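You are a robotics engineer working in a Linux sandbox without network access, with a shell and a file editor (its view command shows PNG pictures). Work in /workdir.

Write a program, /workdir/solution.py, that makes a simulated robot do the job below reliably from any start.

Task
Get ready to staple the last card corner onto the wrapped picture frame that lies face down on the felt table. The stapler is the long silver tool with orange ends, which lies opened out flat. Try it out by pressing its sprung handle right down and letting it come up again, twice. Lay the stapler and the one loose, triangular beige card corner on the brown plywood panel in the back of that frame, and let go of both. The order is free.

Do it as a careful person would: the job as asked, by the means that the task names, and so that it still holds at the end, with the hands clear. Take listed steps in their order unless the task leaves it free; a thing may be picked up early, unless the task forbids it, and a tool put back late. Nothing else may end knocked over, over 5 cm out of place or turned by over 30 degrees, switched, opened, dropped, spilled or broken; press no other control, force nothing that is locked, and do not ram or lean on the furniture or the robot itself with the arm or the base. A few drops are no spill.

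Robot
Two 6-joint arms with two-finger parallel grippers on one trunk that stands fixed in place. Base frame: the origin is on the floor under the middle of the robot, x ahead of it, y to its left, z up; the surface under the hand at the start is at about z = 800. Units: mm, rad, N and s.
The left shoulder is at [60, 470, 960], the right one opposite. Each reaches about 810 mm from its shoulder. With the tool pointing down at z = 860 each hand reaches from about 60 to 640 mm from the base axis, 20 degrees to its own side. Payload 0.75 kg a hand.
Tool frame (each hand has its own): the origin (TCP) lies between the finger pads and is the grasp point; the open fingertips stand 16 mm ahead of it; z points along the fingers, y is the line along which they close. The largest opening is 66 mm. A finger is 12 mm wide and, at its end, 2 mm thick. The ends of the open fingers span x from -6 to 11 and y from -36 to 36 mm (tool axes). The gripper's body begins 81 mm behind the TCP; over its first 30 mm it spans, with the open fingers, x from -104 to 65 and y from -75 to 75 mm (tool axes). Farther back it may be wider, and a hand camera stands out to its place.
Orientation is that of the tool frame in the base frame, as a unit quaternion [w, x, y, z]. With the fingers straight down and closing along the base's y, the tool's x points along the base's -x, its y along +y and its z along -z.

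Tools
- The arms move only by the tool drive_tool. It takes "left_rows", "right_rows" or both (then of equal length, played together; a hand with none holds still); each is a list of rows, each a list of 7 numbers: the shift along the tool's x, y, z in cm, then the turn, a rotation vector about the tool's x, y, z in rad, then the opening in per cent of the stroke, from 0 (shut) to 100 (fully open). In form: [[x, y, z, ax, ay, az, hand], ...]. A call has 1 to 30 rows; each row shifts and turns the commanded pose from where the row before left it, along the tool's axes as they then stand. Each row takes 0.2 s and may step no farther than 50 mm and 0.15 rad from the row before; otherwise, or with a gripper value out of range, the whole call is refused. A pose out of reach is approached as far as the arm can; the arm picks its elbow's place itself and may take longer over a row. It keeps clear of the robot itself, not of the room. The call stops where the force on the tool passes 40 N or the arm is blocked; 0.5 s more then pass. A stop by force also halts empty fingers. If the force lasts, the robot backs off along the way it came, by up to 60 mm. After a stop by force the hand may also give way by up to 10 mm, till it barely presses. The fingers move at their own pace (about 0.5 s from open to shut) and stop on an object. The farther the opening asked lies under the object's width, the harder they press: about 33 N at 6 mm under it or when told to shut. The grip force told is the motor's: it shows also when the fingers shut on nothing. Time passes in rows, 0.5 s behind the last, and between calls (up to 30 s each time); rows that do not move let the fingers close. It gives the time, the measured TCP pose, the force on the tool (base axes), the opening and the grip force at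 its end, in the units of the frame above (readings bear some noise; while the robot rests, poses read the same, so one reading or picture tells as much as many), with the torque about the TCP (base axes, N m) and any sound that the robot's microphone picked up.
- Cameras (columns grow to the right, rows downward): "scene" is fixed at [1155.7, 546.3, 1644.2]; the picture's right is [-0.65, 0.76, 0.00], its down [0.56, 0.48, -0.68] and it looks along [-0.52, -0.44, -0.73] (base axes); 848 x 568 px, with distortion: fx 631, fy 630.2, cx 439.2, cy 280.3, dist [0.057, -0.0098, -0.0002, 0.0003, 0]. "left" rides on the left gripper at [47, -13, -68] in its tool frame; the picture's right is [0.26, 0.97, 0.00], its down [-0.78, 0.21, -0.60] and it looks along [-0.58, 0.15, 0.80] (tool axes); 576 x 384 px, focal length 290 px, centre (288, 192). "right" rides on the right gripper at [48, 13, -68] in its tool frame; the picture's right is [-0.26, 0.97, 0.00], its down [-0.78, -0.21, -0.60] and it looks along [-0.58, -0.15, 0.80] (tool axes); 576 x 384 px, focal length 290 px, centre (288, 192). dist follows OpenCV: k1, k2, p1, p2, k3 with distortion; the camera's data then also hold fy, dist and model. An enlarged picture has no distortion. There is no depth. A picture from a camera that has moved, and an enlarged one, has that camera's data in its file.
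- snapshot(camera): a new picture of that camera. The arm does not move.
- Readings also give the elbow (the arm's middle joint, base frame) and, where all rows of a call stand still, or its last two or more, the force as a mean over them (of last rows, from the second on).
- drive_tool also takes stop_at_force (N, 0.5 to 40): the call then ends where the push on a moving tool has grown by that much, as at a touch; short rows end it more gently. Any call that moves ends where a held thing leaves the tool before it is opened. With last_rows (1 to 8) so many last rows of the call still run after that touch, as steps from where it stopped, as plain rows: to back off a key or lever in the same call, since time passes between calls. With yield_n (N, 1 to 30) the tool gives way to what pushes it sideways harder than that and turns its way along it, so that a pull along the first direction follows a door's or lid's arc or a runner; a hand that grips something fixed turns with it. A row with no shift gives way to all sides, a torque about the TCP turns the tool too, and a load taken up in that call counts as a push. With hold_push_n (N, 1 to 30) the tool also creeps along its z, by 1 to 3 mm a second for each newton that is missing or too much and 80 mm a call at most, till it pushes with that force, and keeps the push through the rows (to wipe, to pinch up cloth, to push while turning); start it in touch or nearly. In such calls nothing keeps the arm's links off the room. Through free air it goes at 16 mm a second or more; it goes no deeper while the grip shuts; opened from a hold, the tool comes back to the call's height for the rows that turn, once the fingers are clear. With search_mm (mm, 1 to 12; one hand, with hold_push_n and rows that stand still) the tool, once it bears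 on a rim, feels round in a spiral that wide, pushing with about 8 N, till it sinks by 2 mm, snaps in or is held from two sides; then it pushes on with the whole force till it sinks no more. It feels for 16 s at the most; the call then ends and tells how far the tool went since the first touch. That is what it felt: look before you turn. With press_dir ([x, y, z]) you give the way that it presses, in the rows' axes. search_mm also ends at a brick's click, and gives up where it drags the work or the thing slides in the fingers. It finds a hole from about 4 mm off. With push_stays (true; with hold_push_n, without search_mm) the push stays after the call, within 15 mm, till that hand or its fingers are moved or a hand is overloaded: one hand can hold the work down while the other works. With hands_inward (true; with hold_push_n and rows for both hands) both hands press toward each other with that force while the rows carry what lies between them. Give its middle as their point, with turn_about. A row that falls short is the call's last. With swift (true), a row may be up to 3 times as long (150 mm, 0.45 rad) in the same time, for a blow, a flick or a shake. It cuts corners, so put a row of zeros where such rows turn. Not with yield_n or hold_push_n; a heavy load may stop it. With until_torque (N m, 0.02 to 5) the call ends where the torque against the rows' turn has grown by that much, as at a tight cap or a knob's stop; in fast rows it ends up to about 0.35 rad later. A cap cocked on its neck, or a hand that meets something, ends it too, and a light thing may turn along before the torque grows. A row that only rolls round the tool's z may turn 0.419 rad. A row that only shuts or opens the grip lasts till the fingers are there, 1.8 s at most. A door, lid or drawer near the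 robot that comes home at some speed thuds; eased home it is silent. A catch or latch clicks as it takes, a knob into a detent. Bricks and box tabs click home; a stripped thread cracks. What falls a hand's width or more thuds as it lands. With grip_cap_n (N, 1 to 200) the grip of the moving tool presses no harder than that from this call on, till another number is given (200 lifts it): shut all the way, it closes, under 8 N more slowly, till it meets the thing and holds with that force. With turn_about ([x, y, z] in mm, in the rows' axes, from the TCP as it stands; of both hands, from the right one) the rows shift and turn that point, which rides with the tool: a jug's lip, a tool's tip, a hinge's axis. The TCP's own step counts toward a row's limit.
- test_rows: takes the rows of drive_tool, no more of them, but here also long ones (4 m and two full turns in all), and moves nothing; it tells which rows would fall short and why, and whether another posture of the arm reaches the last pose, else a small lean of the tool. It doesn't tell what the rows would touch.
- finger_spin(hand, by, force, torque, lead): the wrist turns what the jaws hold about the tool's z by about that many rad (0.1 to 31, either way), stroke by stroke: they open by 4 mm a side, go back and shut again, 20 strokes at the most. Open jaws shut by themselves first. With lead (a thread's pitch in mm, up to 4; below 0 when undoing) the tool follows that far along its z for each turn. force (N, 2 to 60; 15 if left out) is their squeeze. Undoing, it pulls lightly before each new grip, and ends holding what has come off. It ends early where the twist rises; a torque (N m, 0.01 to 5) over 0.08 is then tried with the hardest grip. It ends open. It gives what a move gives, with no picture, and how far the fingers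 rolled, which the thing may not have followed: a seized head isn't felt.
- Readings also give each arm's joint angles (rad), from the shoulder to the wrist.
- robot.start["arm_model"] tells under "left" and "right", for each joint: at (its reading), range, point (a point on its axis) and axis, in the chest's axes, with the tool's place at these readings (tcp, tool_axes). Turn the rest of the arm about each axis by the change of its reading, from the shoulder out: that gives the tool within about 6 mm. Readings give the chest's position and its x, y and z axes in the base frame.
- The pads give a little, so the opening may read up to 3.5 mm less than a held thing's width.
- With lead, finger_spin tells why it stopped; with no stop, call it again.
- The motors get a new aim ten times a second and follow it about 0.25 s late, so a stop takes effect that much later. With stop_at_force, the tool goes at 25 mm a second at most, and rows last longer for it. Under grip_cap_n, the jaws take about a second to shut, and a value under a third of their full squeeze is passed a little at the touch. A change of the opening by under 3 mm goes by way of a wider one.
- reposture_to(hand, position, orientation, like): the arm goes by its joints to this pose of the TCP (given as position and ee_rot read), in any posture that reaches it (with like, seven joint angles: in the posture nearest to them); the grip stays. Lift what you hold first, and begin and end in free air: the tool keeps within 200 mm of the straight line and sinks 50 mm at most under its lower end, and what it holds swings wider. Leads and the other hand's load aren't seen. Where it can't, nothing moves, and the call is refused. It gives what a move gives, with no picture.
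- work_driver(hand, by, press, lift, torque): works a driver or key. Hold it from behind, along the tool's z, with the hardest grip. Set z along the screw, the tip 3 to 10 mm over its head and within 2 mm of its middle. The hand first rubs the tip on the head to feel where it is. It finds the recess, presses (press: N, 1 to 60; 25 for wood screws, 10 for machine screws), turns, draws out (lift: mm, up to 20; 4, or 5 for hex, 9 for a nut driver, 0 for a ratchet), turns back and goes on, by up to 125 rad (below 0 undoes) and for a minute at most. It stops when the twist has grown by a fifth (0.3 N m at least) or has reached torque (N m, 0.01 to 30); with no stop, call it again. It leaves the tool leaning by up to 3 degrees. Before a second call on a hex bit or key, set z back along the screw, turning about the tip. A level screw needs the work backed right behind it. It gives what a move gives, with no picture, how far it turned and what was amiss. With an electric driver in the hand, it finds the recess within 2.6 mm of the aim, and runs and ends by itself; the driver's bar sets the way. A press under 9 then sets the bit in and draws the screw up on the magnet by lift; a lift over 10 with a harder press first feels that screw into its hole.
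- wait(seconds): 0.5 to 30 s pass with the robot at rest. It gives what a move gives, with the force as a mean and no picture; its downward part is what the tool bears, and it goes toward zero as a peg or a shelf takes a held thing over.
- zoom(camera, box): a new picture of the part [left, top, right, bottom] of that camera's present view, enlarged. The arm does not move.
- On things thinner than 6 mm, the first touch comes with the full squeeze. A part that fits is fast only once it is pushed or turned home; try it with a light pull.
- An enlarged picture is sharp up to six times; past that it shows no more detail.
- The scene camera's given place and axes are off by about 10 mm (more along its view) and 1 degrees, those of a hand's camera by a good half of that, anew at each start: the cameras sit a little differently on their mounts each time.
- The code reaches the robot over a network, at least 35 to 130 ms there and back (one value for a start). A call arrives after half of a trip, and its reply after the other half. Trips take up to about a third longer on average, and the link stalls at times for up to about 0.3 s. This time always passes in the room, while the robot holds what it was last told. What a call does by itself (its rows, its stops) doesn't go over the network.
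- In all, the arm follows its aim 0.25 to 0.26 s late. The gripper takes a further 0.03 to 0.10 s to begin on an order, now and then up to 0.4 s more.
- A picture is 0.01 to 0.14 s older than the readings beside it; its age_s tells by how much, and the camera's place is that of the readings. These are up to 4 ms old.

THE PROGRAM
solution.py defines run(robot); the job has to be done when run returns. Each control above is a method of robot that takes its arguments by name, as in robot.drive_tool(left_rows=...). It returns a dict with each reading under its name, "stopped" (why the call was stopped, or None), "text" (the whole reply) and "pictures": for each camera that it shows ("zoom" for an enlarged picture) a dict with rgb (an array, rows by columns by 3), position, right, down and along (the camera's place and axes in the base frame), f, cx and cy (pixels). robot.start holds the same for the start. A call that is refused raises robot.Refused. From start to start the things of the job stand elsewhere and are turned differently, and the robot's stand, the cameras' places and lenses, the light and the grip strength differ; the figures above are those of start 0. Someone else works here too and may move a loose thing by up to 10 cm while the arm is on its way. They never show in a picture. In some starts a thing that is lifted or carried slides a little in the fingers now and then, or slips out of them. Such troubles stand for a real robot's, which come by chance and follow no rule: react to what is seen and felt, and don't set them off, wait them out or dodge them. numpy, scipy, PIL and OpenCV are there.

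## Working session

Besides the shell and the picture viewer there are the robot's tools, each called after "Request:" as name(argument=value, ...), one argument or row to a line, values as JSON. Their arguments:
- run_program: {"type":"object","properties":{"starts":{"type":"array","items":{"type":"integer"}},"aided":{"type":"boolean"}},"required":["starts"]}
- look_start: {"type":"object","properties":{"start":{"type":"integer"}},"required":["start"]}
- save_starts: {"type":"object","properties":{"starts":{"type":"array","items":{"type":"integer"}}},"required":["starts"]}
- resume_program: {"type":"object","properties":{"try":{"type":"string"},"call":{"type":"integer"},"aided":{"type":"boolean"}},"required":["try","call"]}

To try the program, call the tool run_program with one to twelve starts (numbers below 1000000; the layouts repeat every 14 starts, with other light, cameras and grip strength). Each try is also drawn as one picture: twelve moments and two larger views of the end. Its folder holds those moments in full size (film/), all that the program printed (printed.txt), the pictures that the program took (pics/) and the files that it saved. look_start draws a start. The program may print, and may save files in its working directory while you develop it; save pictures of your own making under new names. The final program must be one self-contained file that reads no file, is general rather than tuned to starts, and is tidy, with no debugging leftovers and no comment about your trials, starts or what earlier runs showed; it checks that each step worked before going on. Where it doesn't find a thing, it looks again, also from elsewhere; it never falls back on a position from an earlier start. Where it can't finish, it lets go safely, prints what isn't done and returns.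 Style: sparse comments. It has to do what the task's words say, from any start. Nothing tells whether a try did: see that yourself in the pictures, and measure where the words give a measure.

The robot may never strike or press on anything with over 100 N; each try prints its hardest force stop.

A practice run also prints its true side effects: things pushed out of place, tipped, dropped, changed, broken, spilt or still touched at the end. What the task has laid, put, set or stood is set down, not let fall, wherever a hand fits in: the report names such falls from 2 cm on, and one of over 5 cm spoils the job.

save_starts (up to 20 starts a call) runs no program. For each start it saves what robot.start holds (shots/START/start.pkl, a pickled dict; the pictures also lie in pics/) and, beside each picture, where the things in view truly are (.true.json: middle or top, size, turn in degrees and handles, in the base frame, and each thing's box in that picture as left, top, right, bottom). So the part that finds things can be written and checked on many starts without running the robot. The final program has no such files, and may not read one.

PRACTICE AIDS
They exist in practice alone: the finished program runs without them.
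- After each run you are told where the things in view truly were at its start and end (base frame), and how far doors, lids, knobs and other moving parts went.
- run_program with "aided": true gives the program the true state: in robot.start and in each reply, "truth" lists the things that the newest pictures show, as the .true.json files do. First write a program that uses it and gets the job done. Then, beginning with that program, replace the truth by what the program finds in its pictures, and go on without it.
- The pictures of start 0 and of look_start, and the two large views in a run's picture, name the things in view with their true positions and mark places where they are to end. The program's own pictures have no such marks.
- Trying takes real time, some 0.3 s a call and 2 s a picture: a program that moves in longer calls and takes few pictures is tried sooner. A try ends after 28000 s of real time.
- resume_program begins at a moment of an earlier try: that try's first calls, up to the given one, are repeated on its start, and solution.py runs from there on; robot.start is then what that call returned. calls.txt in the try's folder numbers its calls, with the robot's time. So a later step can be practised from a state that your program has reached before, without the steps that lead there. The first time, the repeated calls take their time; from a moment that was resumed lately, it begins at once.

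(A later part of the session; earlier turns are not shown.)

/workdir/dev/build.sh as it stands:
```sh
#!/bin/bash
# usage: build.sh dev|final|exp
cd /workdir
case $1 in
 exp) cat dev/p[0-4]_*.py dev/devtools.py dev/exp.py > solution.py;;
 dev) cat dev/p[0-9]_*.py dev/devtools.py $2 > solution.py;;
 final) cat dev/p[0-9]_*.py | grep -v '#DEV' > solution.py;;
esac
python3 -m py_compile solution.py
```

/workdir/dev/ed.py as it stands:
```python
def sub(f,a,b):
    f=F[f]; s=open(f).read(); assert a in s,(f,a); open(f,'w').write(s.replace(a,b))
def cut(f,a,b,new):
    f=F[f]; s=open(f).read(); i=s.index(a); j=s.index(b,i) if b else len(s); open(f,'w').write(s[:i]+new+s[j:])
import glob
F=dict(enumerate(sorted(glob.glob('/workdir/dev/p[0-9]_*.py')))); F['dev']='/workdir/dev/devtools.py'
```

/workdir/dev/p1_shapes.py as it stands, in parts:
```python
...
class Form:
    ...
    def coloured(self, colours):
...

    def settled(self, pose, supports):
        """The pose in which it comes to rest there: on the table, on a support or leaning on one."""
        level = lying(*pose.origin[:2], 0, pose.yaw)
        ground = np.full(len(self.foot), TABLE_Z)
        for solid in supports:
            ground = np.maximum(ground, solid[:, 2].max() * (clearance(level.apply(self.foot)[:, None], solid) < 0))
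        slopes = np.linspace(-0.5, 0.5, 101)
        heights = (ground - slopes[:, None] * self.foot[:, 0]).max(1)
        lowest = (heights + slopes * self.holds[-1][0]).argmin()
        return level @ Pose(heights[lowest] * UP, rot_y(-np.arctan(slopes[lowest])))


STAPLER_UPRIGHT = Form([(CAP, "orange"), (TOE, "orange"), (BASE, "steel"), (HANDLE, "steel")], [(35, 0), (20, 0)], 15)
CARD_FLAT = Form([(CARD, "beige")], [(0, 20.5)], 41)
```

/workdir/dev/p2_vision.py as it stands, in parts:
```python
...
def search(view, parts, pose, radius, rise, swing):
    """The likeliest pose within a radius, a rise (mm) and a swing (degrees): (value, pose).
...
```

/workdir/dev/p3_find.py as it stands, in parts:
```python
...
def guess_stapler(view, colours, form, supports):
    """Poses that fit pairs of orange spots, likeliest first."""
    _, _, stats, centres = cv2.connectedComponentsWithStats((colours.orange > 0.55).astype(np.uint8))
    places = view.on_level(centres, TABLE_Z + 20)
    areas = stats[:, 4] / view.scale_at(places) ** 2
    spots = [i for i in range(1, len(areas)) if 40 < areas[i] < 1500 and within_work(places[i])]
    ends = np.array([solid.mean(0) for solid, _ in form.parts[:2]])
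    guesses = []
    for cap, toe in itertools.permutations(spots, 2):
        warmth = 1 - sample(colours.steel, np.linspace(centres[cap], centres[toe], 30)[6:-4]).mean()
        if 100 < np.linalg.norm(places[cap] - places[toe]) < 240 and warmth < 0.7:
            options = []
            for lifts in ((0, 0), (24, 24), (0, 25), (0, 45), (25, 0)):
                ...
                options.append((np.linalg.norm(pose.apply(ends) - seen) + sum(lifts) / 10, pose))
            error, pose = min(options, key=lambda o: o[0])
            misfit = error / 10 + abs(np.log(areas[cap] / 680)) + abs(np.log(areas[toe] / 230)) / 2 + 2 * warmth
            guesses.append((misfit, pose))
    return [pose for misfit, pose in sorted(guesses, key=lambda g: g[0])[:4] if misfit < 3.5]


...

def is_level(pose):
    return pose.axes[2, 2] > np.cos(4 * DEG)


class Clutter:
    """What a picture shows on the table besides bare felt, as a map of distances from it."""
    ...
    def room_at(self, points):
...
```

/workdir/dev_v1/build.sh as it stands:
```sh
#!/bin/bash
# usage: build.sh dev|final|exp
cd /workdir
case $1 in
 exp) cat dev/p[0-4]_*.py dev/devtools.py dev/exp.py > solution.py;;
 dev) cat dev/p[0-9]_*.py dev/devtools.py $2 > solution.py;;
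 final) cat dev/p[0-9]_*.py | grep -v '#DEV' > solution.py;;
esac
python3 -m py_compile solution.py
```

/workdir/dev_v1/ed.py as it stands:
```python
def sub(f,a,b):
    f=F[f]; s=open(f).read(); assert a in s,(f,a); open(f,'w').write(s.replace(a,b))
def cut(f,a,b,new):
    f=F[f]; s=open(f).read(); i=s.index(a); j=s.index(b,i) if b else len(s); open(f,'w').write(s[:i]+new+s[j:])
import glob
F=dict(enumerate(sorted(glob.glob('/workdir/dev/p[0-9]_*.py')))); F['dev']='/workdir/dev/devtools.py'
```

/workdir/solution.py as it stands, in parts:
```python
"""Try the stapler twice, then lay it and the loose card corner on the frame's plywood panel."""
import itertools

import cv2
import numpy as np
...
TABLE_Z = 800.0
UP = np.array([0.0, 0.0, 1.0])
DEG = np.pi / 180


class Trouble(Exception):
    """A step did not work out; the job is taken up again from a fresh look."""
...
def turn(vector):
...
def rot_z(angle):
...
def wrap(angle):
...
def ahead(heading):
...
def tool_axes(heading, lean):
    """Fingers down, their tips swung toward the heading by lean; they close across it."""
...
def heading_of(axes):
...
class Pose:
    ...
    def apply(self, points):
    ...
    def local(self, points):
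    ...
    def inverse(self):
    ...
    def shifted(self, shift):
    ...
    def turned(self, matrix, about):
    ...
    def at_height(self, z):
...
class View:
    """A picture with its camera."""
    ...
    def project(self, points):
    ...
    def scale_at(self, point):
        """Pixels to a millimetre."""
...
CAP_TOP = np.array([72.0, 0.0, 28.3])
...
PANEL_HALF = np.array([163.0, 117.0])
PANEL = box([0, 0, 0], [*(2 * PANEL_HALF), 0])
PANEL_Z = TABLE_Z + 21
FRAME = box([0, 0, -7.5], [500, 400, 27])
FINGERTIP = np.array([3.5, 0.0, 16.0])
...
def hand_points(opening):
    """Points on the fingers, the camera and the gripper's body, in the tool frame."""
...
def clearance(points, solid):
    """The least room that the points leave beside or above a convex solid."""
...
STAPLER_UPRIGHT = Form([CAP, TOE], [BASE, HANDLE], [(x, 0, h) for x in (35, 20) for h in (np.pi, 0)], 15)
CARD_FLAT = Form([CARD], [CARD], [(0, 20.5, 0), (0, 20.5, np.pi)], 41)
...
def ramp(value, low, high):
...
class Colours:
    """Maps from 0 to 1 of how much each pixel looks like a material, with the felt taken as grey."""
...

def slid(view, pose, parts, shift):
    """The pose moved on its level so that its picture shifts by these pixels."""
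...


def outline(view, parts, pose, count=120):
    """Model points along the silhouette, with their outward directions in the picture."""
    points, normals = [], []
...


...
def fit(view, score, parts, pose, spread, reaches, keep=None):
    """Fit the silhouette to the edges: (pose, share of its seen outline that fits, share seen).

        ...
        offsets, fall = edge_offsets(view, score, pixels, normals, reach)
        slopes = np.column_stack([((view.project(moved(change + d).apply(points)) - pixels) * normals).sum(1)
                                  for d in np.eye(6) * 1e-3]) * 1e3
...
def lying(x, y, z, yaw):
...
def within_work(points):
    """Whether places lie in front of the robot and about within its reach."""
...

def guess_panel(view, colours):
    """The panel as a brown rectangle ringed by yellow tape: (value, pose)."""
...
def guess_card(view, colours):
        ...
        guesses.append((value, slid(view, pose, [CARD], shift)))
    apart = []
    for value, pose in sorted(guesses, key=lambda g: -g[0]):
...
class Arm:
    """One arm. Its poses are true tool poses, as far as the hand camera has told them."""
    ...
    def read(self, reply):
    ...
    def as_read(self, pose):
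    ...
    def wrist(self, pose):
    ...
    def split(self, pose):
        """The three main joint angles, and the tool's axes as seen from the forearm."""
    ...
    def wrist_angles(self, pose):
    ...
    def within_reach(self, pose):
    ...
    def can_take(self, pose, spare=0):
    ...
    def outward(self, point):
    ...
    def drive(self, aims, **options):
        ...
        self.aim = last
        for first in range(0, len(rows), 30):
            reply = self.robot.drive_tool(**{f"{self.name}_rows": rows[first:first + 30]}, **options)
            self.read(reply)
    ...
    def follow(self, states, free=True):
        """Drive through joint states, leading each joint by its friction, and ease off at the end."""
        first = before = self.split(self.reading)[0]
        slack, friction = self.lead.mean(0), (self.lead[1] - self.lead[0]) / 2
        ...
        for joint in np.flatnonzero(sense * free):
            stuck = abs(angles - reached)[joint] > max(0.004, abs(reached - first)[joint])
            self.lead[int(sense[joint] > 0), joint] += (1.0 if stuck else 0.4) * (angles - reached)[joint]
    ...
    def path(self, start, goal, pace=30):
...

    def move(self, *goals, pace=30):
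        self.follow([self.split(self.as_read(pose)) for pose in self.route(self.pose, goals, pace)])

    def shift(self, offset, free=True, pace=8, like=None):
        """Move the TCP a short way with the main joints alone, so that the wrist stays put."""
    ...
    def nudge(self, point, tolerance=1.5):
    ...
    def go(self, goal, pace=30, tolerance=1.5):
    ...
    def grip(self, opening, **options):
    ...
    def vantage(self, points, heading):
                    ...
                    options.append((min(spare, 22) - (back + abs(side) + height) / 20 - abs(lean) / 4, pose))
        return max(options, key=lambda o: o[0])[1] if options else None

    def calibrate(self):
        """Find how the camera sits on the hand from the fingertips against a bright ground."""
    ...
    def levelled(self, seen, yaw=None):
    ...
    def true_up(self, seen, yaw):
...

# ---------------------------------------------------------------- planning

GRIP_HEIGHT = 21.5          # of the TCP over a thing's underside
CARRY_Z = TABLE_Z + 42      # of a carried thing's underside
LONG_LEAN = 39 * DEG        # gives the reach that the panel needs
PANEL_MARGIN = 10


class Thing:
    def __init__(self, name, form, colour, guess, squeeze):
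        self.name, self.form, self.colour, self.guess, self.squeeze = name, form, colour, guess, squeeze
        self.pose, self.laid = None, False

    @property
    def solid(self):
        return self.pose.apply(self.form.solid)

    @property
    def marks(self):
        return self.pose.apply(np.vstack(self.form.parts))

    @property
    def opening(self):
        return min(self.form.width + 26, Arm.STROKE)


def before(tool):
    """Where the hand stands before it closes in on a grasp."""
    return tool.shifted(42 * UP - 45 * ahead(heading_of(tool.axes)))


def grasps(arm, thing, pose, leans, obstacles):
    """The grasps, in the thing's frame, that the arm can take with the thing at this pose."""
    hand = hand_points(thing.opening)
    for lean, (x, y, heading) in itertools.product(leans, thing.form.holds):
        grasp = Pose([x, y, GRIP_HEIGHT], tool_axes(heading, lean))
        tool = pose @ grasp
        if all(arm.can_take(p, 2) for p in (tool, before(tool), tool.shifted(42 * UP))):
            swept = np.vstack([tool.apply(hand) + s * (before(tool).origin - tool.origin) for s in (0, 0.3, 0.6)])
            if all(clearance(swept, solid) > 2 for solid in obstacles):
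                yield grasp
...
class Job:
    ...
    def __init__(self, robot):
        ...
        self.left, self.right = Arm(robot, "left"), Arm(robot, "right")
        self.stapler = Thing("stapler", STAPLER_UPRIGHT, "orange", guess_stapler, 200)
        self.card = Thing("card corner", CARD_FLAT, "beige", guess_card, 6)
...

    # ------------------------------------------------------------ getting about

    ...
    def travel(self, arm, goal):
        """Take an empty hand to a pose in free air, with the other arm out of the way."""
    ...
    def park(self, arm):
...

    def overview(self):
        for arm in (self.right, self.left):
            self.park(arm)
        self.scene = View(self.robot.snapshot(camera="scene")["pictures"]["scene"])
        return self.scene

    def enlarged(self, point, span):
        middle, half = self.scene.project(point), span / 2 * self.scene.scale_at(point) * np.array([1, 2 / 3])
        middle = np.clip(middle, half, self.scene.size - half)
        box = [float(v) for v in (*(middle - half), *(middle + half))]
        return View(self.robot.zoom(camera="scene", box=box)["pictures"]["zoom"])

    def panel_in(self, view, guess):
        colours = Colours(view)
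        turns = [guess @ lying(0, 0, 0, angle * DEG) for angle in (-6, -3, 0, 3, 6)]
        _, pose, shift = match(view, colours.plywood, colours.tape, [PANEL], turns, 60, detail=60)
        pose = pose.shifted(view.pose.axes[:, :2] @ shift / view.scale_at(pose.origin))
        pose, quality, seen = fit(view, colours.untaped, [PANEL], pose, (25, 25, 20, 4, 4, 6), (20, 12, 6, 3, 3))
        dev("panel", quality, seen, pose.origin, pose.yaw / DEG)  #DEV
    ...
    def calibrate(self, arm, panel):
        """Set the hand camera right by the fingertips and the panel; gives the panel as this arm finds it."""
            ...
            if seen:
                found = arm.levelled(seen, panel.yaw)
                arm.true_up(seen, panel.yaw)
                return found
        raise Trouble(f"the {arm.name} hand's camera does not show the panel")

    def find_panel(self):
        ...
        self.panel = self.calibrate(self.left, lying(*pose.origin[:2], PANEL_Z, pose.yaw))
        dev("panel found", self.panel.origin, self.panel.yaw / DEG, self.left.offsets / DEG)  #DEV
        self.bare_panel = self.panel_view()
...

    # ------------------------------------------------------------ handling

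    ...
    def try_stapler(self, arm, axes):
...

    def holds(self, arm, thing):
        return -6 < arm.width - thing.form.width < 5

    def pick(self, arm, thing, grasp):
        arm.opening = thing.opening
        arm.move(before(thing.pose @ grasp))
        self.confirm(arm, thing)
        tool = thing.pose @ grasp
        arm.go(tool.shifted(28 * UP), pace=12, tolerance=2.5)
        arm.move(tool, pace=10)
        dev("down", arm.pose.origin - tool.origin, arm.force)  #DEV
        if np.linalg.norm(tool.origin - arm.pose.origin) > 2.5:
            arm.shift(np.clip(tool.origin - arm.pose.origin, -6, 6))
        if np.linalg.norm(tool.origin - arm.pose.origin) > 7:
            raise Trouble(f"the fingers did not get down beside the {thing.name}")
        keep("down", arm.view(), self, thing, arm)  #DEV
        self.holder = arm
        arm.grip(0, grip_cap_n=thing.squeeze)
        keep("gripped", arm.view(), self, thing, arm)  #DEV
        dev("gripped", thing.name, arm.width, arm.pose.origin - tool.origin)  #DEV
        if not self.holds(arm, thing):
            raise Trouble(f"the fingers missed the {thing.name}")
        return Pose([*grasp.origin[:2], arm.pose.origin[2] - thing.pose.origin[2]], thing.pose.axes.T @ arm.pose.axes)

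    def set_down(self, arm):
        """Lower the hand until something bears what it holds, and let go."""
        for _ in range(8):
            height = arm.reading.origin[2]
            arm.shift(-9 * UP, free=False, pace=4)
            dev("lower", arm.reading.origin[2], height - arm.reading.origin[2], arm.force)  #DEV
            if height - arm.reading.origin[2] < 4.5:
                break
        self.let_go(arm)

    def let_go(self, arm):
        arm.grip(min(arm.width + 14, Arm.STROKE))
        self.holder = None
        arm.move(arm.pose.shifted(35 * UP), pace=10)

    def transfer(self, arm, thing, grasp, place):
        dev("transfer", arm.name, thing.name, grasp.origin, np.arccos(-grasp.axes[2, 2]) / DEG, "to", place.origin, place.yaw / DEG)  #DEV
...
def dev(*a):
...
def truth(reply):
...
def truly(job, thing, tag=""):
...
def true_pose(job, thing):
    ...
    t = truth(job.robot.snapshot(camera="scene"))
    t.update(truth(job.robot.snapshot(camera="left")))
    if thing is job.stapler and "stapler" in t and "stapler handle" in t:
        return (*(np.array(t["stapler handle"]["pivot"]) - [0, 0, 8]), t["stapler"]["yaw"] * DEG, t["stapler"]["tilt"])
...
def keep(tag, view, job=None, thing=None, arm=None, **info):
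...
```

View /workdir/tmp/a.png

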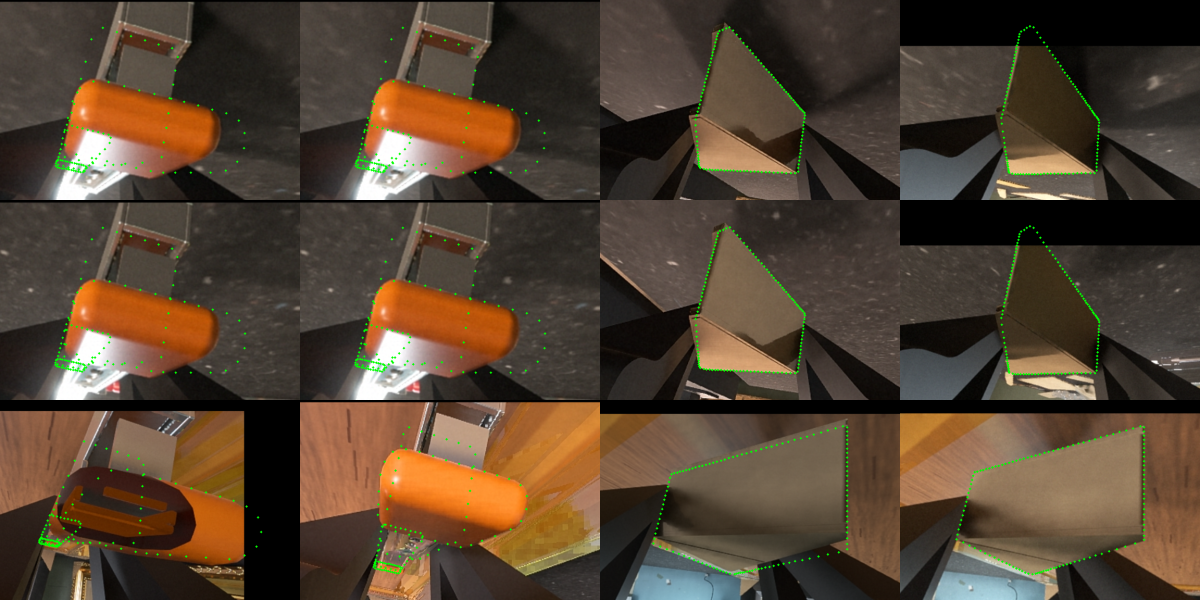

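```bash
cd /workdir/dev && python3 - <<'EOF'
exec(open('/workdir/dev/ed.py').read())
cut(1,'    def settled','        slopes = ','''    def settled(self, pose, supports, margin=0):
        """The pose in which it comes to rest there: on the table, on a support or leaning on one."""
        level = lying(*pose.origin[:2], 0, pose.yaw)
        ground = np.full(len(self.foot), TABLE_Z)
        for solid in supports:
            borne = clearance(level.apply(self.foot)[:, None], solid) < margin
            ground = np.maximum(ground, borne * solid[:, 2].max())
''')
sub(1,'[(35, 0), (20, 0)], 15','[(35, 0), (45, 0), (25, 0)], 15')
sub(3,'''    _, _, stats, centres = cv2.connectedComponentsWithStats((colours.orange > 0.55).astype(np.uint8))
''','''    found = [cv2.connectedComponentsWithStats((colours.orange > level).astype(np.uint8))[2:] for level in (0.5, 0.95)]
    stats, centres = map(np.vstack, zip(*found))
''')
sub(3,"spots = [i for i in range(1, len(areas)) if 40 < areas[i] < 1500 and within_work(places[i])]","spots = np.flatnonzero((areas > 40) & (areas < 1500) & within_work(places))")
sub(3,'''    return [pose for misfit, pose in sorted(guesses, key=lambda g: g[0])[:4] if misfit < 3.5]
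''','''    return distinct(pose for misfit, pose in sorted(guesses, key=first) if misfit < 3.5)[:4]
''')
cut(3,'    apart = []','def is_level','''    return distinct(pose for value, pose in sorted(guesses, key=first, reverse=True) if value > 0.45)[:6]


def refine(view, colours, form, guess, supports):
    """The best fit near a guess: (rating from 0 to 1, pose)."""
    parts, fits = form.coloured(colours), []
    for rest in distinct((form.settled(guess, supports, margin) for margin in (0, -14, 14)), 4):
        value, pose = search(view, parts, rest, 15, 4, 9)
        pose, quality, seen = fit(view, parts, pose, (6, 6, 4, 1, 1 if is_level(rest) else 4, 4), (12, 6, 3, 3))
        if is_level(rest):
            pose = pose.turned(rot_z(pose.yaw) @ pose.axes.T, pose.apply(form.middle))
        fits.append(((value + quality * min(1, seen / 0.8)) / 2, pose))
    return max(fits, key=first)


''')
sub(3,"min(options, key=lambda o: o[0])","min(options, key=first)")
sub(4,"max(options, key=lambda o: o[0])","max(options, key=first)")
sub(4,"first = before = self.split","start = before = self.split")
sub(4,"abs(reached - first)","abs(reached - start)")
sub(4,"""        for first in range(0, len(rows), 30):
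            reply = self.robot.drive_tool(**{f"{self.name}_rows": rows[first:first + 30]}, **options)""","""        for i in range(0, len(rows), 30):
            reply = self.robot.drive_tool(**{f"{self.name}_rows": rows[i:i + 30]}, **options)""")
sub(3,'def guess_panel','''def distinct(poses, distance=15):
    kept = []
    for pose in poses:
        if all(np.abs(pose.apply(30 * np.eye(3)) - other.apply(30 * np.eye(3))).max() > distance for other in kept):
            kept.append(pose)
    return kept


def guess_panel''')
sub(0,'import itertools\n','import itertools\nfrom operator import itemgetter\n')
sub(0,'DEG = np.pi / 180\n','DEG = np.pi / 180\nfirst = itemgetter(0)\n')
cut(2,'def slid(','def outline(','')
sub(4,'''    def move(self, *goals, pace=30):
        self.follow([self.split(self.as_read(pose)) for pose in self.route(self.pose, goals, pace)])
''','''    def trace(self, poses):
        self.follow([self.split(self.as_read(pose)) for pose in poses])

    def move(self, *goals, pace=30):
        self.trace(self.route(self.pose, goals, pace))
''')
open(F[5],'w').write('''

# ---------------------------------------------------------------- planning

GRIP_HEIGHT = 21.5                    # of the TCP over a thing's underside
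CARRY_Z = TABLE_Z + 42 + GRIP_HEIGHT  # of the TCP: low, yet clear of all that lies on the table
LONG_LEAN = 39 * DEG                  # gives the reach that the panel needs
PANEL_MARGIN = 10


class Thing:
    def __init__(self, name, forms, guess, rating, squeeze):
        self.name, self.forms, self.guess, self.rating, self.squeeze = name, forms, guess, rating, squeeze
        self.form, self.pose, self.trail = forms[0], None, []
        self.laid, self.setbacks = False, 0

    @property
    def solid(self):
        return self.pose.apply(self.form.solid)

    @property
    def middle(self):
        return self.pose.apply(self.form.middle)

    @property
    def opening(self):
        return min(self.form.width + 26, Arm.STROKE)


def before(tool):
    """Where the hand stands before it closes in on a grasp."""
    return tool.shifted(42 * UP - 45 * ahead(heading_of(tool.axes)))


def grasp_at(hold, heading, lean):
    return Pose([*hold, GRIP_HEIGHT], tool_axes(heading, lean))


def grasps(arm, thing, pose, leans, obstacles):
    """The grasps, in the thing's frame, that the arm can take with the thing at this pose."""
    hand = hand_points(thing.opening)
    for lean, hold, heading in itertools.product(leans, thing.form.holds, (np.pi, 0)):
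        grasp = grasp_at(hold, heading, lean)
        tool = pose @ grasp
        if tool.axes[2, 2] < -0.7 and all(arm.can_take(p, 2) for p in (tool, before(tool), tool.shifted(42 * UP))):
            swept = np.vstack([tool.apply(hand) + s * (before(tool).origin - tool.origin) for s in (0, 0.3, 0.6)])
            ground = tool.origin[2] - GRIP_HEIGHT
            if all(clearance(swept, solid) > 2 for solid in obstacles if solid[:, 2].max() > ground + 10):
                yield grasp


def can_carry(arm, start, goal):
    return all(arm.can_take(pose) for pose in arm.path(start, goal))


def panel_place(arm, form, grasp, panel, neighbours):
    """Where a thing fits on the panel, near its edges so that room is left: (value, pose)."""
    ticks = [np.arange(-half, half, 3) for half in PANEL_HALF]
    spots = panel.apply(np.stack(np.meshgrid(*ticks, [0.0]), -1).reshape(-1, 3))
    bulk = np.vstack([form.foot, grasp.apply(hand_points(form.width + 14))])
    best = (-np.inf, None)
    for heading in arm.outward(panel.origin) + np.arange(-50, 51, 5) * DEG:
        place = lying(0, 0, 0, heading - heading_of(grasp.axes))
        tool = arm.within_reach((place.shifted(panel.origin) @ grasp).at_height(CARRY_Z))
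        wrists = arm.wrist(arm.as_read(tool)) + (spots + (place @ grasp).origin - tool.origin) * [1, 1, 0]
        near = spots[np.linalg.norm(wrists, axis=1) < arm.reach - 1, None]
        if len(near):
            inside = (PANEL_HALF - np.abs(panel.local(near + place.apply(form.foot))[..., :2])).min(-1)
            margin = np.minimum(inside.min(-1), PANEL_MARGIN)
            for solid in neighbours:
                margin = np.minimum(margin, 2 * clearance(near + place.apply(bulk), solid))
            value = margin - inside.mean(-1) / 20
            if value.max() > best[0]:
                best = (value.max(), place.shifted(near[value.argmax(), 0]))
    return best


def delivery(arm, thing, panel, obstacles, neighbours):
    """The (grasp, place) that takes the thing straight onto the panel, or None."""
    options = []
    for grasp in grasps(arm, thing, thing.pose, [LONG_LEAN], obstacles):
        value, place = panel_place(arm, thing.form, grasp, panel, neighbours)
        if value > -2 and can_carry(arm, *((pose @ grasp).at_height(CARRY_Z) for pose in (thing.pose, place))):
            options.append((value - 2 * len(options), grasp, place))
    return max(options, key=first)[1:] if options else None


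def staging(arm, taker, thing, obstacles, clutter):
    """The (grasp, place) by which an arm lays the thing ready on the bare table for the taker, or None."""
    form, options = thing.form, []
    ready = grasp_at(form.holds[0], np.pi, LONG_LEAN)
    for radius, angle, swing in itertools.product(range(440, 621, 20), range(-60, 1, 4), range(-60, 61, 20)):
        centre = taker.shoulder + radius * ahead(angle * DEG)
        place = lying(*centre[:2], TABLE_Z, (angle + swing + 180) * DEG) @ lying(*-form.middle[:2], 0, 0)
        foot = place.apply(form.foot)
        room = min(clutter.room_at(foot), *(clearance(foot, solid) for solid in obstacles))
        if within_work(foot - [90, 0, 0]).all() and room > 15:
            if taker.can_take(place @ ready, 25) and taker.wrist_angles(place @ ready)[1] > 0.33:
                effort = np.linalg.norm((centre - thing.middle)[:2]) + 60 * abs(wrap(place.yaw - thing.pose.yaw))
                options.append((effort - 10 * min(room, 45), place))
    holds = list(grasps(arm, thing, thing.pose, np.array([10, 0, 22, 35]) * DEG, obstacles))
    for (_, place), grasp in itertools.product(sorted(options, key=first), holds):
        start, goal = ((pose @ grasp).at_height(CARRY_Z) for pose in (thing.pose, place))
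        if arm.can_take(place @ grasp, 5) and arm.can_take(goal, 5) and can_carry(arm, start, goal):
            if any(grasps(taker, thing, place, [LONG_LEAN], obstacles)):
                return grasp, place
    return None


def carrying(arm, thing, grasp, place, obstacles, clutter):
    """Tool poses that carry the thing to its place over as little else as may be."""
    start, goal = ((pose @ grasp).at_height(CARRY_Z) for pose in (thing.pose, place))
    foot, direct = grasp.local(thing.form.foot), arm.path(start, goal, 20)
    routes = [direct]
    for share, distance, angle in itertools.product((0.15, 0.4, 0.7), (70, 140), np.arange(0, 360, 60) * DEG):
        routes.append(arm.route(start, [direct[int(share * len(direct))].shifted(distance * ahead(angle)), goal], 20))

    def cost(route):
        under = np.array([pose.apply(foot) for pose in route]) * [1, 1, 0]
        room = np.min([clutter.room_at(under), *(clearance(under, solid) for solid in obstacles)], 0)
        return len(route) / 5 + ramp(room, 25, 0).sum() + 9 * (~within_work(under - [70, 0, 0])).any(1).sum()

    return next((route for route in sorted(routes, key=cost) if all(map(arm.can_take, route))), direct)


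def pressing(arm, stapler):
    """The tool's axes for pressing the stapler's cap, or None if it is out of reach."""
    cap = stapler.apply(CAP_TOP)
    for lean in np.arange(0, 31, 3) * DEG:
        axes = tool_axes(arm.outward(cap), lean)
        if arm.can_take(Pose(cap + 30 * UP - axes @ FINGERTIP, axes), 10):
            return axes
    return None
''')
cut(6,'        self.stapler = Thing','    # ------------------------------------------------------------ getting','''        self.stapler = Thing("stapler", [STAPLER_UPRIGHT], guess_stapler, 0.38, 200)
        self.card = Thing("card corner", [CARD_FLAT], guess_card, 0.58, 6)
        self.panel, self.scene, self.scene_error = None, None, np.zeros(3)
        self.parked, self.holder, self.presses = set(), None, 0

''')
cut(6,'    def overview','    def panel_in','''    def overview(self):
        for arm in (self.right, self.left):
            self.park(arm)
        self.scene = self.scene_view(self.robot.snapshot(camera="scene")["pictures"]["scene"])
        return self.scene

    def scene_view(self, picture):
        view = View(picture)
        view.pose = view.pose.shifted(-self.scene_error)
        return view

    def enlarged(self, point, span):
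        middle, half = self.scene.project(point), span / 2 * self.scene.scale_at(point) * np.array([1, 2 / 3])
        middle = np.clip(middle, half, self.scene.size - half)
        box = [float(v) for v in (*(middle - half), *(middle + half))]
        return self.scene_view(self.robot.zoom(camera="scene", box=box)["pictures"]["zoom"])

''')
sub(6,"fit(view, colours.untaped, [PANEL], pose,","fit(view, [(PANEL, colours.untaped)], pose,")
sub(6,'''                found = arm.levelled(seen, panel.yaw)
                arm.true_up(seen, panel.yaw)
                return found
''','''                return arm.true_up(seen, panel.yaw)
''')
cut(6,'        dev("panel found"','    # ------------------------------------------------------------ handling','''        self.scene_error = (pose.origin - self.panel.origin) * [1, 1, 0]
        dev("panel found", self.panel.origin, self.panel.yaw / DEG, self.left.offsets / DEG)  #DEV

    def surroundings(self, thing):
        other = self.card if thing is self.stapler else self.stapler
        return [self.panel.apply(FRAME)] + ([other.solid] if other.pose else [])

    def recognise(self, thing, view, expected=(), allowance=0.0):
        """Take the thing's pose from a picture, if it shows there."""
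        colours, supports, fits = Colours(view), self.surroundings(thing), []
        for form in thing.forms if thing.trail else [thing.form]:
            guesses = list(expected if form is thing.form else []) + thing.guess(view, colours, form, supports)
            for guess in distinct(guesses, 8):
                rating, pose = refine(view, colours, form, guess, supports)
                fits.append((rating, form, pose))
        dev("recognise", thing.name, [(round(float(r), 2), thing.forms.index(f), p.origin.round(), round(p.yaw / DEG)) for r, f, p in sorted(fits, key=first)[::-1][:3]])  #DEV
        keep("look", view, self, thing)  #DEV
        fits = [f for f in fits if f[0] > thing.rating - allowance and not self.is_fixed(thing, *f[1:])]
        if fits:
            _, thing.form, thing.pose = max(fits, key=first)
        return bool(fits)

    def is_fixed(self, thing, form, pose):
        """Whether this is one of the card corners that are stapled to the frame already."""
        from_corner = np.abs(self.panel.local(pose.apply(form.middle))) - FRAME.max(0) + 14
        return thing is self.card and np.linalg.norm(from_corner[:2]) < 30

    def sightings(self, thing):
        """Set the thing's pose to where it may lie: where it was last, then by one camera after another."""
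        yield thing.pose is not None
        view = self.overview()
        guesses = thing.guess(view, Colours(view), thing.form, self.surroundings(thing))
        for guess in thing.trail[2::4] + guesses:
            if not self.is_fixed(thing, thing.form, guess):
                yield self.recognise(thing, self.enlarged(guess.origin, 330), [guess, *thing.trail])
        for arm, angle, radius in ((self.left, -45, 380), (self.left, -15, 480), (self.left, -55, 500),
                                   (self.left, 0, 300), (self.right, 35, 400)):
            station = arm.shoulder + radius * ahead(angle * DEG)
            self.travel(arm, Pose([*station[:2], TABLE_Z + 230], tool_axes(angle * DEG, 5 * DEG)))
            yield self.recognise(thing, arm.view(), thing.trail, 0.04)

    def inspect(self, arm, thing, heading):
        """Look closely at where the thing should be, and take its pose from that if it is seen."""
        for _ in range(3):
            vantage, expected = arm.vantage(thing.solid, heading), thing.middle
            if not vantage:
                return False
            if not arm.calibrated:
                self.calibrate(arm, self.panel)
            self.travel(arm, vantage)
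            if not self.recognise(thing, arm.view(), [thing.pose, *thing.trail]):
                return False
            dev("inspect", arm.name, thing.name, thing.pose.origin, thing.pose.yaw / DEG, np.arccos(thing.pose.axes[2, 2]) / DEG)  #DEV
            if np.linalg.norm(thing.middle - expected) < 25:
                return True
        return False

    def locate(self, thing):
        """Find the thing; gives the arm whose camera has it in view."""
        for _ in filter(None, self.sightings(thing)):
            left, right = (np.linalg.norm((thing.middle - arm.shoulder)[:2]) for arm in (self.left, self.right))
            arm = self.left if left < max(720, right) else self.right
            if self.inspect(arm, thing, arm.outward(thing.middle)):
                truly(self, thing)  #DEV
                thing.trail = []
                return arm
        thing.pose = None
        raise Trouble(f"the {thing.name} is nowhere to be seen")

    def confirm(self, arm, thing):
        """From close by, make sure that the thing still lies where it was seen, and take its pose anew."""
        view = arm.view()
        parts = thing.form.coloured(Colours(view))
        value, pose = search(view, parts, thing.pose, 15, 12, 3)
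        pose, quality, _ = fit(view, parts, pose, (4, 4, 4, 0.7, 0.7, 2), (12, 6, 3, 3))
        dev("confirm", thing.name, value, quality, pose.apply(thing.form.middle) - thing.middle); keep("confirm", view, self, thing, arm)  #DEV
        if (value + quality) / 2 < 0.6 * thing.rating:
            raise Trouble(f"the {thing.name} is not where it was")
        thing.pose = pose.turned(rot_z(pose.yaw - thing.pose.yaw) @ thing.pose.axes @ pose.axes.T,
                                 pose.apply(parts[0][0].mean(0)))

    def seen_in_hand(self, arm, thing, grasp):
        """The grasp as the hand's camera now shows it, or None."""
        view, tool, fits = arm.view(), arm.pose, []
        parts = thing.form.coloured(Colours(view))
        for angle in (0, -9, 9, -18, 18):
            guess = (tool @ grasp.inverse()).turned(turn(tool.axes[:, 1] * angle * DEG), tool.origin)
            pose, quality, _ = fit(view, parts, guess, (4, 3, 4, 2, 3, 2), (24, 12, 6, 3, 3))
            fits.append((quality - abs(angle) / 100, pose))
        quality, pose = max(fits, key=first)
        dev("in hand", quality, np.arccos(pose.axes[2, 2]) / DEG, arm.width); keep("held", view, self, thing, arm, grasp=grasp)  #DEV
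        return pose.inverse() @ tool if quality > 0.2 else None

''')
cut(6,'    def holds',None,'''    def holds(self, arm, thing):
        return -6 < arm.width - thing.form.width < 5

    def pick(self, arm, thing, grasp):
        """Close the fingers on the thing; gives the grasp that came of it."""
        arm.opening = thing.opening
        arm.move(before(thing.pose @ grasp))
        self.confirm(arm, thing)
        tool = thing.pose @ grasp
        arm.go(tool.shifted(28 * UP), pace=12, tolerance=2.5)
        arm.move(tool, pace=10)
        dev("down", arm.pose.origin - tool.origin, arm.force)  #DEV
        if np.linalg.norm(tool.origin - arm.pose.origin) > 2.5:
            arm.shift(np.clip(tool.origin - arm.pose.origin, -6, 6))
        if np.linalg.norm(tool.origin - arm.pose.origin) > 7:
            raise Trouble(f"the fingers did not get down beside the {thing.name}")
        self.holder = arm
        arm.grip(0, grip_cap_n=thing.squeeze)
        dev("gripped", thing.name, arm.width, arm.pose.origin - tool.origin)  #DEV
        if not self.holds(arm, thing):
            self.let_go(arm)
            raise Trouble(f"the fingers missed the {thing.name}")
        return Pose([*grasp.origin[:2], thing.pose.local(arm.pose.origin)[2]], thing.pose.axes.T @ arm.pose.axes)

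    def carry(self, arm, thing, grasp, route):
        """Carry the thing along the route; short of the frame, see whether it has sagged in the fingers."""
        foot, frame = grasp.local(thing.form.foot), self.panel.apply(FRAME)
        seen = self.seen_in_hand(arm, thing, grasp)
        arm.move(arm.pose.at_height(max(CARRY_Z, arm.pose.origin[2] + 15)), pace=10)
        truly(self, thing, f"lifted {arm.width}")  #DEV
        approach = list(itertools.takewhile(lambda pose: clearance(pose.apply(foot) * [1, 1, 0], frame) > 30, route))
        sabotage(self, arm, thing, route)  #DEV
        if approach:
            arm.trace(approach)
        if len(approach) < len(route) and self.holds(arm, thing):
            now = seen and self.seen_in_hand(arm, thing, seen)
            lowest = [arm.pose.apply(g.local(thing.form.foot))[:, 2].min() for g in ((seen, now) if now else [grasp])]
            raised = np.clip(lowest[0] - lowest[-1], 0, 20) * UP
            arm.nudge(arm.pose.at_height(CARRY_Z).origin + raised, 4)
            truly(self, thing, f"crossing {raised[2]:.0f}")  #DEV
            arm.trace([pose.shifted(raised) for pose in route[len(approach):]])
        if not self.holds(arm, thing):
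            raise Trouble(f"the {thing.name} slipped out of the fingers")
        arm.nudge(route[-1].at_height(arm.pose.origin[2]).origin, 3)
        truly(self, thing, f"carried {arm.width}")  #DEV

    def set_down(self, arm):
        """Lower the hand until something bears what it holds, and let go."""
        stalls = 0
        for _ in range(12):
            height = arm.reading.origin[2]
            try:
                arm.shift(-9 * UP, free=False, pace=4)
                stalls = stalls + 1 if height - arm.reading.origin[2] < 4.5 else 0
            except Trouble:
                stalls += 0.5
            dev("lower", arm.pose.origin[2], height - arm.reading.origin[2], arm.force)  #DEV
            if stalls >= 2 or arm.width < 5:
                break
        self.let_go(arm)

    def let_go(self, arm):
        arm.grip(min(arm.width + 14, Arm.STROKE))
        self.holder = None
        arm.move(arm.pose.shifted(35 * UP), pace=10)

    def transfer(self, arm, thing, grasp, place, route):
        dev("transfer", arm.name, thing.name, grasp.origin, np.arccos(-grasp.axes[2, 2]) / DEG, "to", place.origin, place.yaw / DEG, len(route))  #DEV
        actual = self.pick(arm, thing, grasp)
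        route = [arm.within_reach(pose @ grasp.inverse() @ actual) for pose in route]
        try:
            self.carry(arm, thing, actual, route)
            arm.move((place @ actual).shifted(4 * UP), pace=8)
        finally:
            reached = np.argmin([np.abs((pose.inverse() @ arm.pose).apply(100 * np.eye(3)) - 100 * np.eye(3)).max()
                                 for pose in route])
            passed = [pose @ actual.inverse() for pose in route[reached::-1][:9]]
            thing.trail = [thing.form.settled(pose, self.surroundings(thing)) for pose in passed]
            thing.pose = thing.trail[0 if self.holds(arm, thing) else len(passed) // 2]
        self.set_down(arm)
        thing.trail = thing.trail[:1]
        truly(self, thing, "put")  #DEV

    # ------------------------------------------------------------ the order of work

    def lies_on_panel(self, thing):
        over_edge = np.abs(self.panel.local(thing.pose.apply(thing.form.foot))[:, :2]) - PANEL_HALF
        dev("over edge", over_edge.max())  #DEV
        return over_edge.max() < 8 and is_level(thing.pose) and thing.pose.origin[2] < PANEL_Z + 15

    def plan(self, thing, clutter):
        """The next move of this thing, onto the panel if that can be: (arm, grasp, place)."""
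        obstacles = self.surroundings(thing)
        neighbours = obstacles[1:]
        if thing is self.card and not self.stapler.laid:
            grasp = grasp_at(STAPLER_UPRIGHT.holds[0], np.pi, LONG_LEAN)
            reserved = panel_place(self.left, STAPLER_UPRIGHT, grasp, self.panel, [])[1]
            neighbours += [reserved.apply(STAPLER_UPRIGHT.solid)] if reserved else []
        if thing is self.card or self.presses >= 2:
            plan = delivery(self.left, thing, self.panel, obstacles, neighbours)
            if plan:
                return (self.left, *plan)
        for arm in (self.left, self.right):
            plan = staging(arm, self.left, thing, obstacles, clutter)
            if plan:
                return (arm, *plan)
        raise Trouble(f"no hand can take the {thing.name}")

    def advance(self, thing):
        """Look at the thing and do the next step with it."""
        seen_by = self.locate(thing)
        if thing is self.stapler and self.presses < 2:
            axes = pressing(seen_by, thing.pose)
            if axes is not None and thing.form is STAPLER_UPRIGHT and is_level(thing.pose):
                return self.try_stapler(seen_by, axes)
        elif self.lies_on_panel(thing):
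            thing.laid = True
            return
        arm, grasp, place = self.plan(thing, self.clutter)
        route = carrying(arm, thing, grasp, place, self.surroundings(thing), self.clutter)
        heading, planned = heading_of((thing.pose @ grasp).axes), thing.solid
        if arm is not seen_by or abs(wrap(heading - heading_of(arm.pose.axes))) > 25 * DEG:
            self.inspect(arm, thing, heading)
        if np.abs(thing.solid - planned).max() > 20:
            raise Trouble(f"the {thing.name} is not where it was")
        self.transfer(arm, thing, grasp, place, route)

    def survey(self):
        """Find the panel, the two things and what else lies on the table."""
        if not self.panel:
            self.find_panel()
        for thing in (self.card, self.stapler):
            any(self.sightings(thing))
        self.clutter = Clutter(self.scene, [thing.solid for thing in (self.card, self.stapler) if thing.pose])

    def empty_hand(self):
        if self.holder and self.holder.width > 5:
            self.set_down(self.holder)
        elif self.holder:
            self.let_go(self.holder)

    def step(self):
        """Do what comes next; tells whether all is done."""
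        self.empty_hand()
        if not self.clutter:
            self.survey()
        waiting = [thing for thing in (self.stapler, self.card) if not thing.laid]
        if not waiting:
            for thing in (self.stapler, self.card):
                thing.laid = False
                self.advance(thing)
            return self.stapler.laid and self.card.laid
        thing = min(waiting, key=lambda t: t.setbacks // 2)
        thing.setbacks += 1
        self.advance(thing)
        thing.setbacks = 0
        return False

    def work(self):
        for _ in range(STEPS):
            try:
                if self.step():
                    return
            except (Trouble, self.robot.Refused) as trouble:
                dev("TROUBLE", trouble); truly(self, self.stapler); truly(self, self.card)  #DEV
                print(f"Looking again, since {trouble}.")

    def finish(self):
        """Leave both hands empty and clear of the table, and tell what is not done."""
        for action in (self.empty_hand, lambda: self.park(self.left), lambda: self.park(self.right)):
            try:
                action()
            except (Trouble, self.robot.Refused) as trouble:
                print(f"While clearing the hands: {trouble}.")
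        if self.presses < 2:
            print(f"Not done: the stapler's handle was pressed {self.presses} of 2 times.")
        for thing in (self.stapler, self.card):
            if not thing.laid:
                print(f"Not done: the {thing.name} was not seen lying on the panel.")


STEPS = 14


def run(robot):
    job = Job(robot)
    try:
        job.work()
    finally:
        job.finish()
''')
sub(6,'self.panel, self.scene, self.scene_error = None, None, np.zeros(3)','self.panel, self.clutter, self.scene, self.scene_error = None, None, None, np.zeros(3)')
s=open(F['dev']).read()
s=s.replace('''    t.update(truth(job.robot.snapshot(camera="left")))\n''','')
s+='''
SABOTAGE = 0
def sabotage(job, arm, thing, route):
    n = job.__dict__.setdefault("drops", {})
    if n.get(thing.name, 0) >= SABOTAGE or route[-1].origin[0] < 620: return
    n[thing.name] = n.get(thing.name, 0) + 1
    rng = np.random.default_rng(int(abs(arm.reading.origin).sum() * 100))
    k = len(route) - int(rng.integers(2, 15 if thing is job.stapler else 11))
    arm.trace(route[:max(k, 1)])
    arm.trace([route[max(k, 1) - 1].shifted([*rng.uniform(-8, 8, 2), 0])])
    arm.grip(min(arm.width + 12, 66))
    arm.trace([p.shifted(25 * UP) for p in route[max(k, 1) - 1:k + 3]])
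    arm.grip(0)
    raise Trouble("SABOTAGE")
'''
open(F['dev'],'w').write(s)
EOF
./build.sh dev && python3 -m pyflakes ../solution.py 2>&1 | head
```

```text
python3.13: No module named pyflakes
```

Request:
run_program(
  starts=[14,23,24],
  aided=true,
)

```text
start 14: the program ran to its end; ended at 228 s after 191 calls; force stops 0; side effects: none; picture: runs/012_start14/film.png
truly, at the start (base frame, mm): stapler handle middle [402.0, -29.0, 822.0], turned to -0.0 degrees (shut 0.0, open 8.0); stapler middle [420.0, -23.0, 805.0], turned -163.0 degrees; frame back top [860.0, 285.0, 821.0], turned -73.0 degrees; card corner middle [358.0, 145.0, 813.0], turned 39.0 degrees; stapler base middle [511.0, 4.0, 802.0], turned to 0.0 degrees (shut 170.0, open 0.0); cardboard strip middle [549.0, -165.0, 801.0], turned -90.0 degrees; screwdriver shaft middle [578.0, 190.0, 811.0], turned 3.0 degrees; screwdriver middle [579.0, 136.0, 812.0], turned 3.0 degrees; picture hanger middle [580.0, -299.0, 807.0], turned 30.0 degrees; hanging cord middle [522.0, -367.0, 802.0]; picture hanger middle [591.0, -357.0, 807.0], turned -15.0 degrees; cardboard strip middle [720.0, -93.0, 801.0], turned -90.0 degrees
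truly, at the end (base frame, mm): stapler handle middle [704.0, 330.0, 843.0], turned to -0.0 degrees (shut 0.0, open 8.0); stapler middle [723.0, 334.0, 826.0], turned -167.0 degrees; frame back top [860.0, 285.0, 821.0], turned -73.0 degrees; card corner middle [754.0, 390.0, 835.0], turned 53.0 degrees; hanging cord middle [522.0, -367.0, 802.0]; wood screw middle [596.0, -448.0, 806.0], turned 25.0 degrees; wood screw middle [602.0, -427.0, 806.0], turned -50.0 degrees; screw tin middle [608.0, -442.0, 807.0], turned -90.0 degrees; wood screw middle [613.0, -430.0, 806.0], turned 102.0 degrees; cardboard strip middle [549.0, -165.0, 801.0], turned -90.0 degrees; screwdriver shaft middle [578.0, 190.0, 811.0], turned 3.0 degrees
truly, parts that move: stapler handle turns from 0 (shut) to 8 (open) degrees: -0 at the start, -0 to 8 on the way, -0 at the end; stapler base turns from 170 (shut) to 0 (open) degrees: 0 at the start, 0 to 0.3 on the way, -0 at the end
solution.py:1046: RuntimeWarning: invalid value encountered in arccos
  dev("inspect", arm.name, thing.name, thing.pose.origin, thing.pose.yaw / DEG, np.arccos(thing.pose.axes[2, 2]) / DEG)  #DEV
Looking again, since the right hand's camera does not show the panel.
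Looking again, since the right hand's camera does not show the panel.
Looking again, since no hand can take the card corner.
Looking again, since no hand can take the card corner.
Looking again, since no hand can take the card corner.
Looking again, since no hand can take the card corner.
Looking again, since no hand can take the card corner.
Looking again, since no hand can take the card corner.
Looking again, since no hand can take the card corner.
Not done: the card corner was not seen lying on the panel.

start 23: the program ran to its end; ended at 160 s after 126 calls; force stops 0; side effects: none; picture: runs/012_start23/film.png
truly, at the start (base frame, mm): stapler handle middle [454.0, 118.0, 822.0], turned to -0.0 degrees (shut 0.0, open 8.0); stapler middle [445.0, 102.0, 805.0], turned 61.0 degrees; frame back top [860.0, 285.0, 821.0], turned -73.0 degrees; card corner middle [320.0, 47.0, 813.0], turned 45.0 degrees; stapler base middle [398.0, 19.0, 802.0], turned to 0.0 degrees (shut 170.0, open 0.0); cardboard strip middle [549.0, -165.0, 801.0], turned -90.0 degrees; screwdriver shaft middle [578.0, 191.0, 811.0], turned 3.0 degrees; screwdriver middle [579.0, 136.0, 812.0], turned 3.0 degrees
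truly, at the end (base frame, mm): stapler handle middle [717.0, 332.0, 843.0], turned to -0.0 degrees (shut 0.0, open 8.0); stapler middle [735.0, 338.0, 826.0], turned -163.0 degrees; frame back top [860.0, 285.0, 821.0], turned -73.0 degrees; card corner middle [736.0, 263.0, 835.0], turned 11.0 degrees; hanging cord middle [522.0, -367.0, 802.0]; wood screw middle [596.0, -448.0, 806.0], turned 25.0 degrees; wood screw middle [602.0, -427.0, 806.0], turned -50.0 degrees; screw tin middle [608.0, -442.0, 807.0], turned -90.0 degrees; picture hanger middle [591.0, -357.0, 807.0], turned -15.0 degrees; wood screw middle [613.0, -430.0, 806.0], turned 102.0 degrees; wood screw middle [620.0, -460.0, 806.0], turned -179.0 degrees; picture hanger middle [580.0, -299.0, 807.0], turned 30.0 degrees; screwdriver shaft middle [578.0, 191.0, 811.0], turned 3.0 degrees; cardboard strip middle [549.0, -165.0, 801.0], turned -90.0 degrees
truly, parts that move: stapler handle turns from 0 (shut) to 8 (open) degrees: -0 at the start, -0 to 8 on the way, -0 at the end; stapler base turns from 170 (shut) to 0 (open) degrees: 0 at the start, 0 to 0.4 on the way, -0 at the end
solution.py:1046: RuntimeWarning: invalid value encountered in arccos
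  dev("inspect", arm.name, thing.name, thing.pose.origin, thing.pose.yaw / DEG, np.arccos(thing.pose.axes[2, 2]) / DEG)  #DEV

start 24: the program ran to its end; ended at 395 s after 288 calls; force stops 2, the hardest at 40 N; side effects: none; picture: runs/012_start24/film.png
truly, at the start (base frame, mm): stapler handle middle [493.0, -6.0, 822.0], turned to -0.0 degrees (shut 0.0, open 8.0); stapler middle [484.0, 11.0, 805.0], turned -63.0 degrees; frame back top [860.0, 285.0, 821.0], turned -73.0 degrees; card corner middle [337.0, 63.0, 813.0], turned 115.0 degrees; stapler base middle [442.0, 96.0, 802.0], turned to 0.0 degrees (shut 170.0, open 0.0); screwdriver shaft middle [578.0, 190.0, 811.0], turned 3.0 degrees; cardboard strip middle [549.0, -165.0, 801.0], turned -90.0 degrees; screwdriver middle [579.0, 136.0, 812.0], turned 3.0 degrees; picture hanger middle [580.0, -299.0, 807.0], turned 30.0 degrees; hanging cord middle [522.0, -367.0, 802.0]; picture hanger middle [591.0, -357.0, 807.0], turned -15.0 degrees; cardboard strip middle [720.0, -93.0, 801.0], turned -90.0 degrees
truly, at the end (base frame, mm): stapler handle middle [717.0, 328.0, 843.0], turned to -0.0 degrees (shut 0.0, open 8.0); stapler middle [735.0, 334.0, 826.0], turned -161.0 degrees; frame back top [860.0, 285.0, 821.0], turned -73.0 degrees; card corner middle [738.0, 251.0, 835.0], turned -144.0 degrees; hanging cord middle [522.0, -367.0, 802.0]; wood screw middle [596.0, -448.0, 806.0], turned 25.0 degrees; wood screw middle [602.0, -427.0, 806.0], turned -50.0 degrees; screw tin middle [608.0, -442.0, 807.0], turned -90.0 degrees; picture hanger middle [591.0, -357.0, 807.0], turned -15.0 degrees; wood screw middle [613.0, -430.0, 806.0], turned 102.0 degrees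; picture hanger middle [580.0, -299.0, 807.0], turned 30.0 degrees; screwdriver shaft middle [578.0, 190.0, 811.0], turned 3.0 degrees; cardboard strip middle [549.0, -165.0, 801.0], turned -90.0 degrees
truly, parts that move: stapler handle turns from 0 (shut) to 8 (open) degrees: -0 at the start, -0 to 8 on the way, -0 at the end; stapler base turns from 170 (shut) to 0 (open) degrees: 0 at the start, 0 to 0.5 on the way, -0 at the end
Looking again, since the left arm was stopped: stopped in row 3 (left hand): the force on the tool passed its limit at 40 N (the readings are from after the stop); the commanded pose is now the measured one.
Looking again, since the left arm was stopped: stopped in row 2 (left hand): the force on the tool passed its limit at 40 N (the readings are from after the stop); the commanded pose is now the measured one.
Looking again, since the stapler's handle did not go right down.
Looking again, since the stapler's handle did not go right down.
solution.py:1046: RuntimeWarning: invalid value encountered in arccos
  dev("inspect", arm.name, thing.name, thing.pose.origin, thing.pose.yaw / DEG, np.arccos(thing.pose.axes[2, 2]) / DEG)  #DEV
Looking again, since the left arm was stopped: stopped in row 9 (left hand): the held thing left the tool; the commanded pose is now the measured one.
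```

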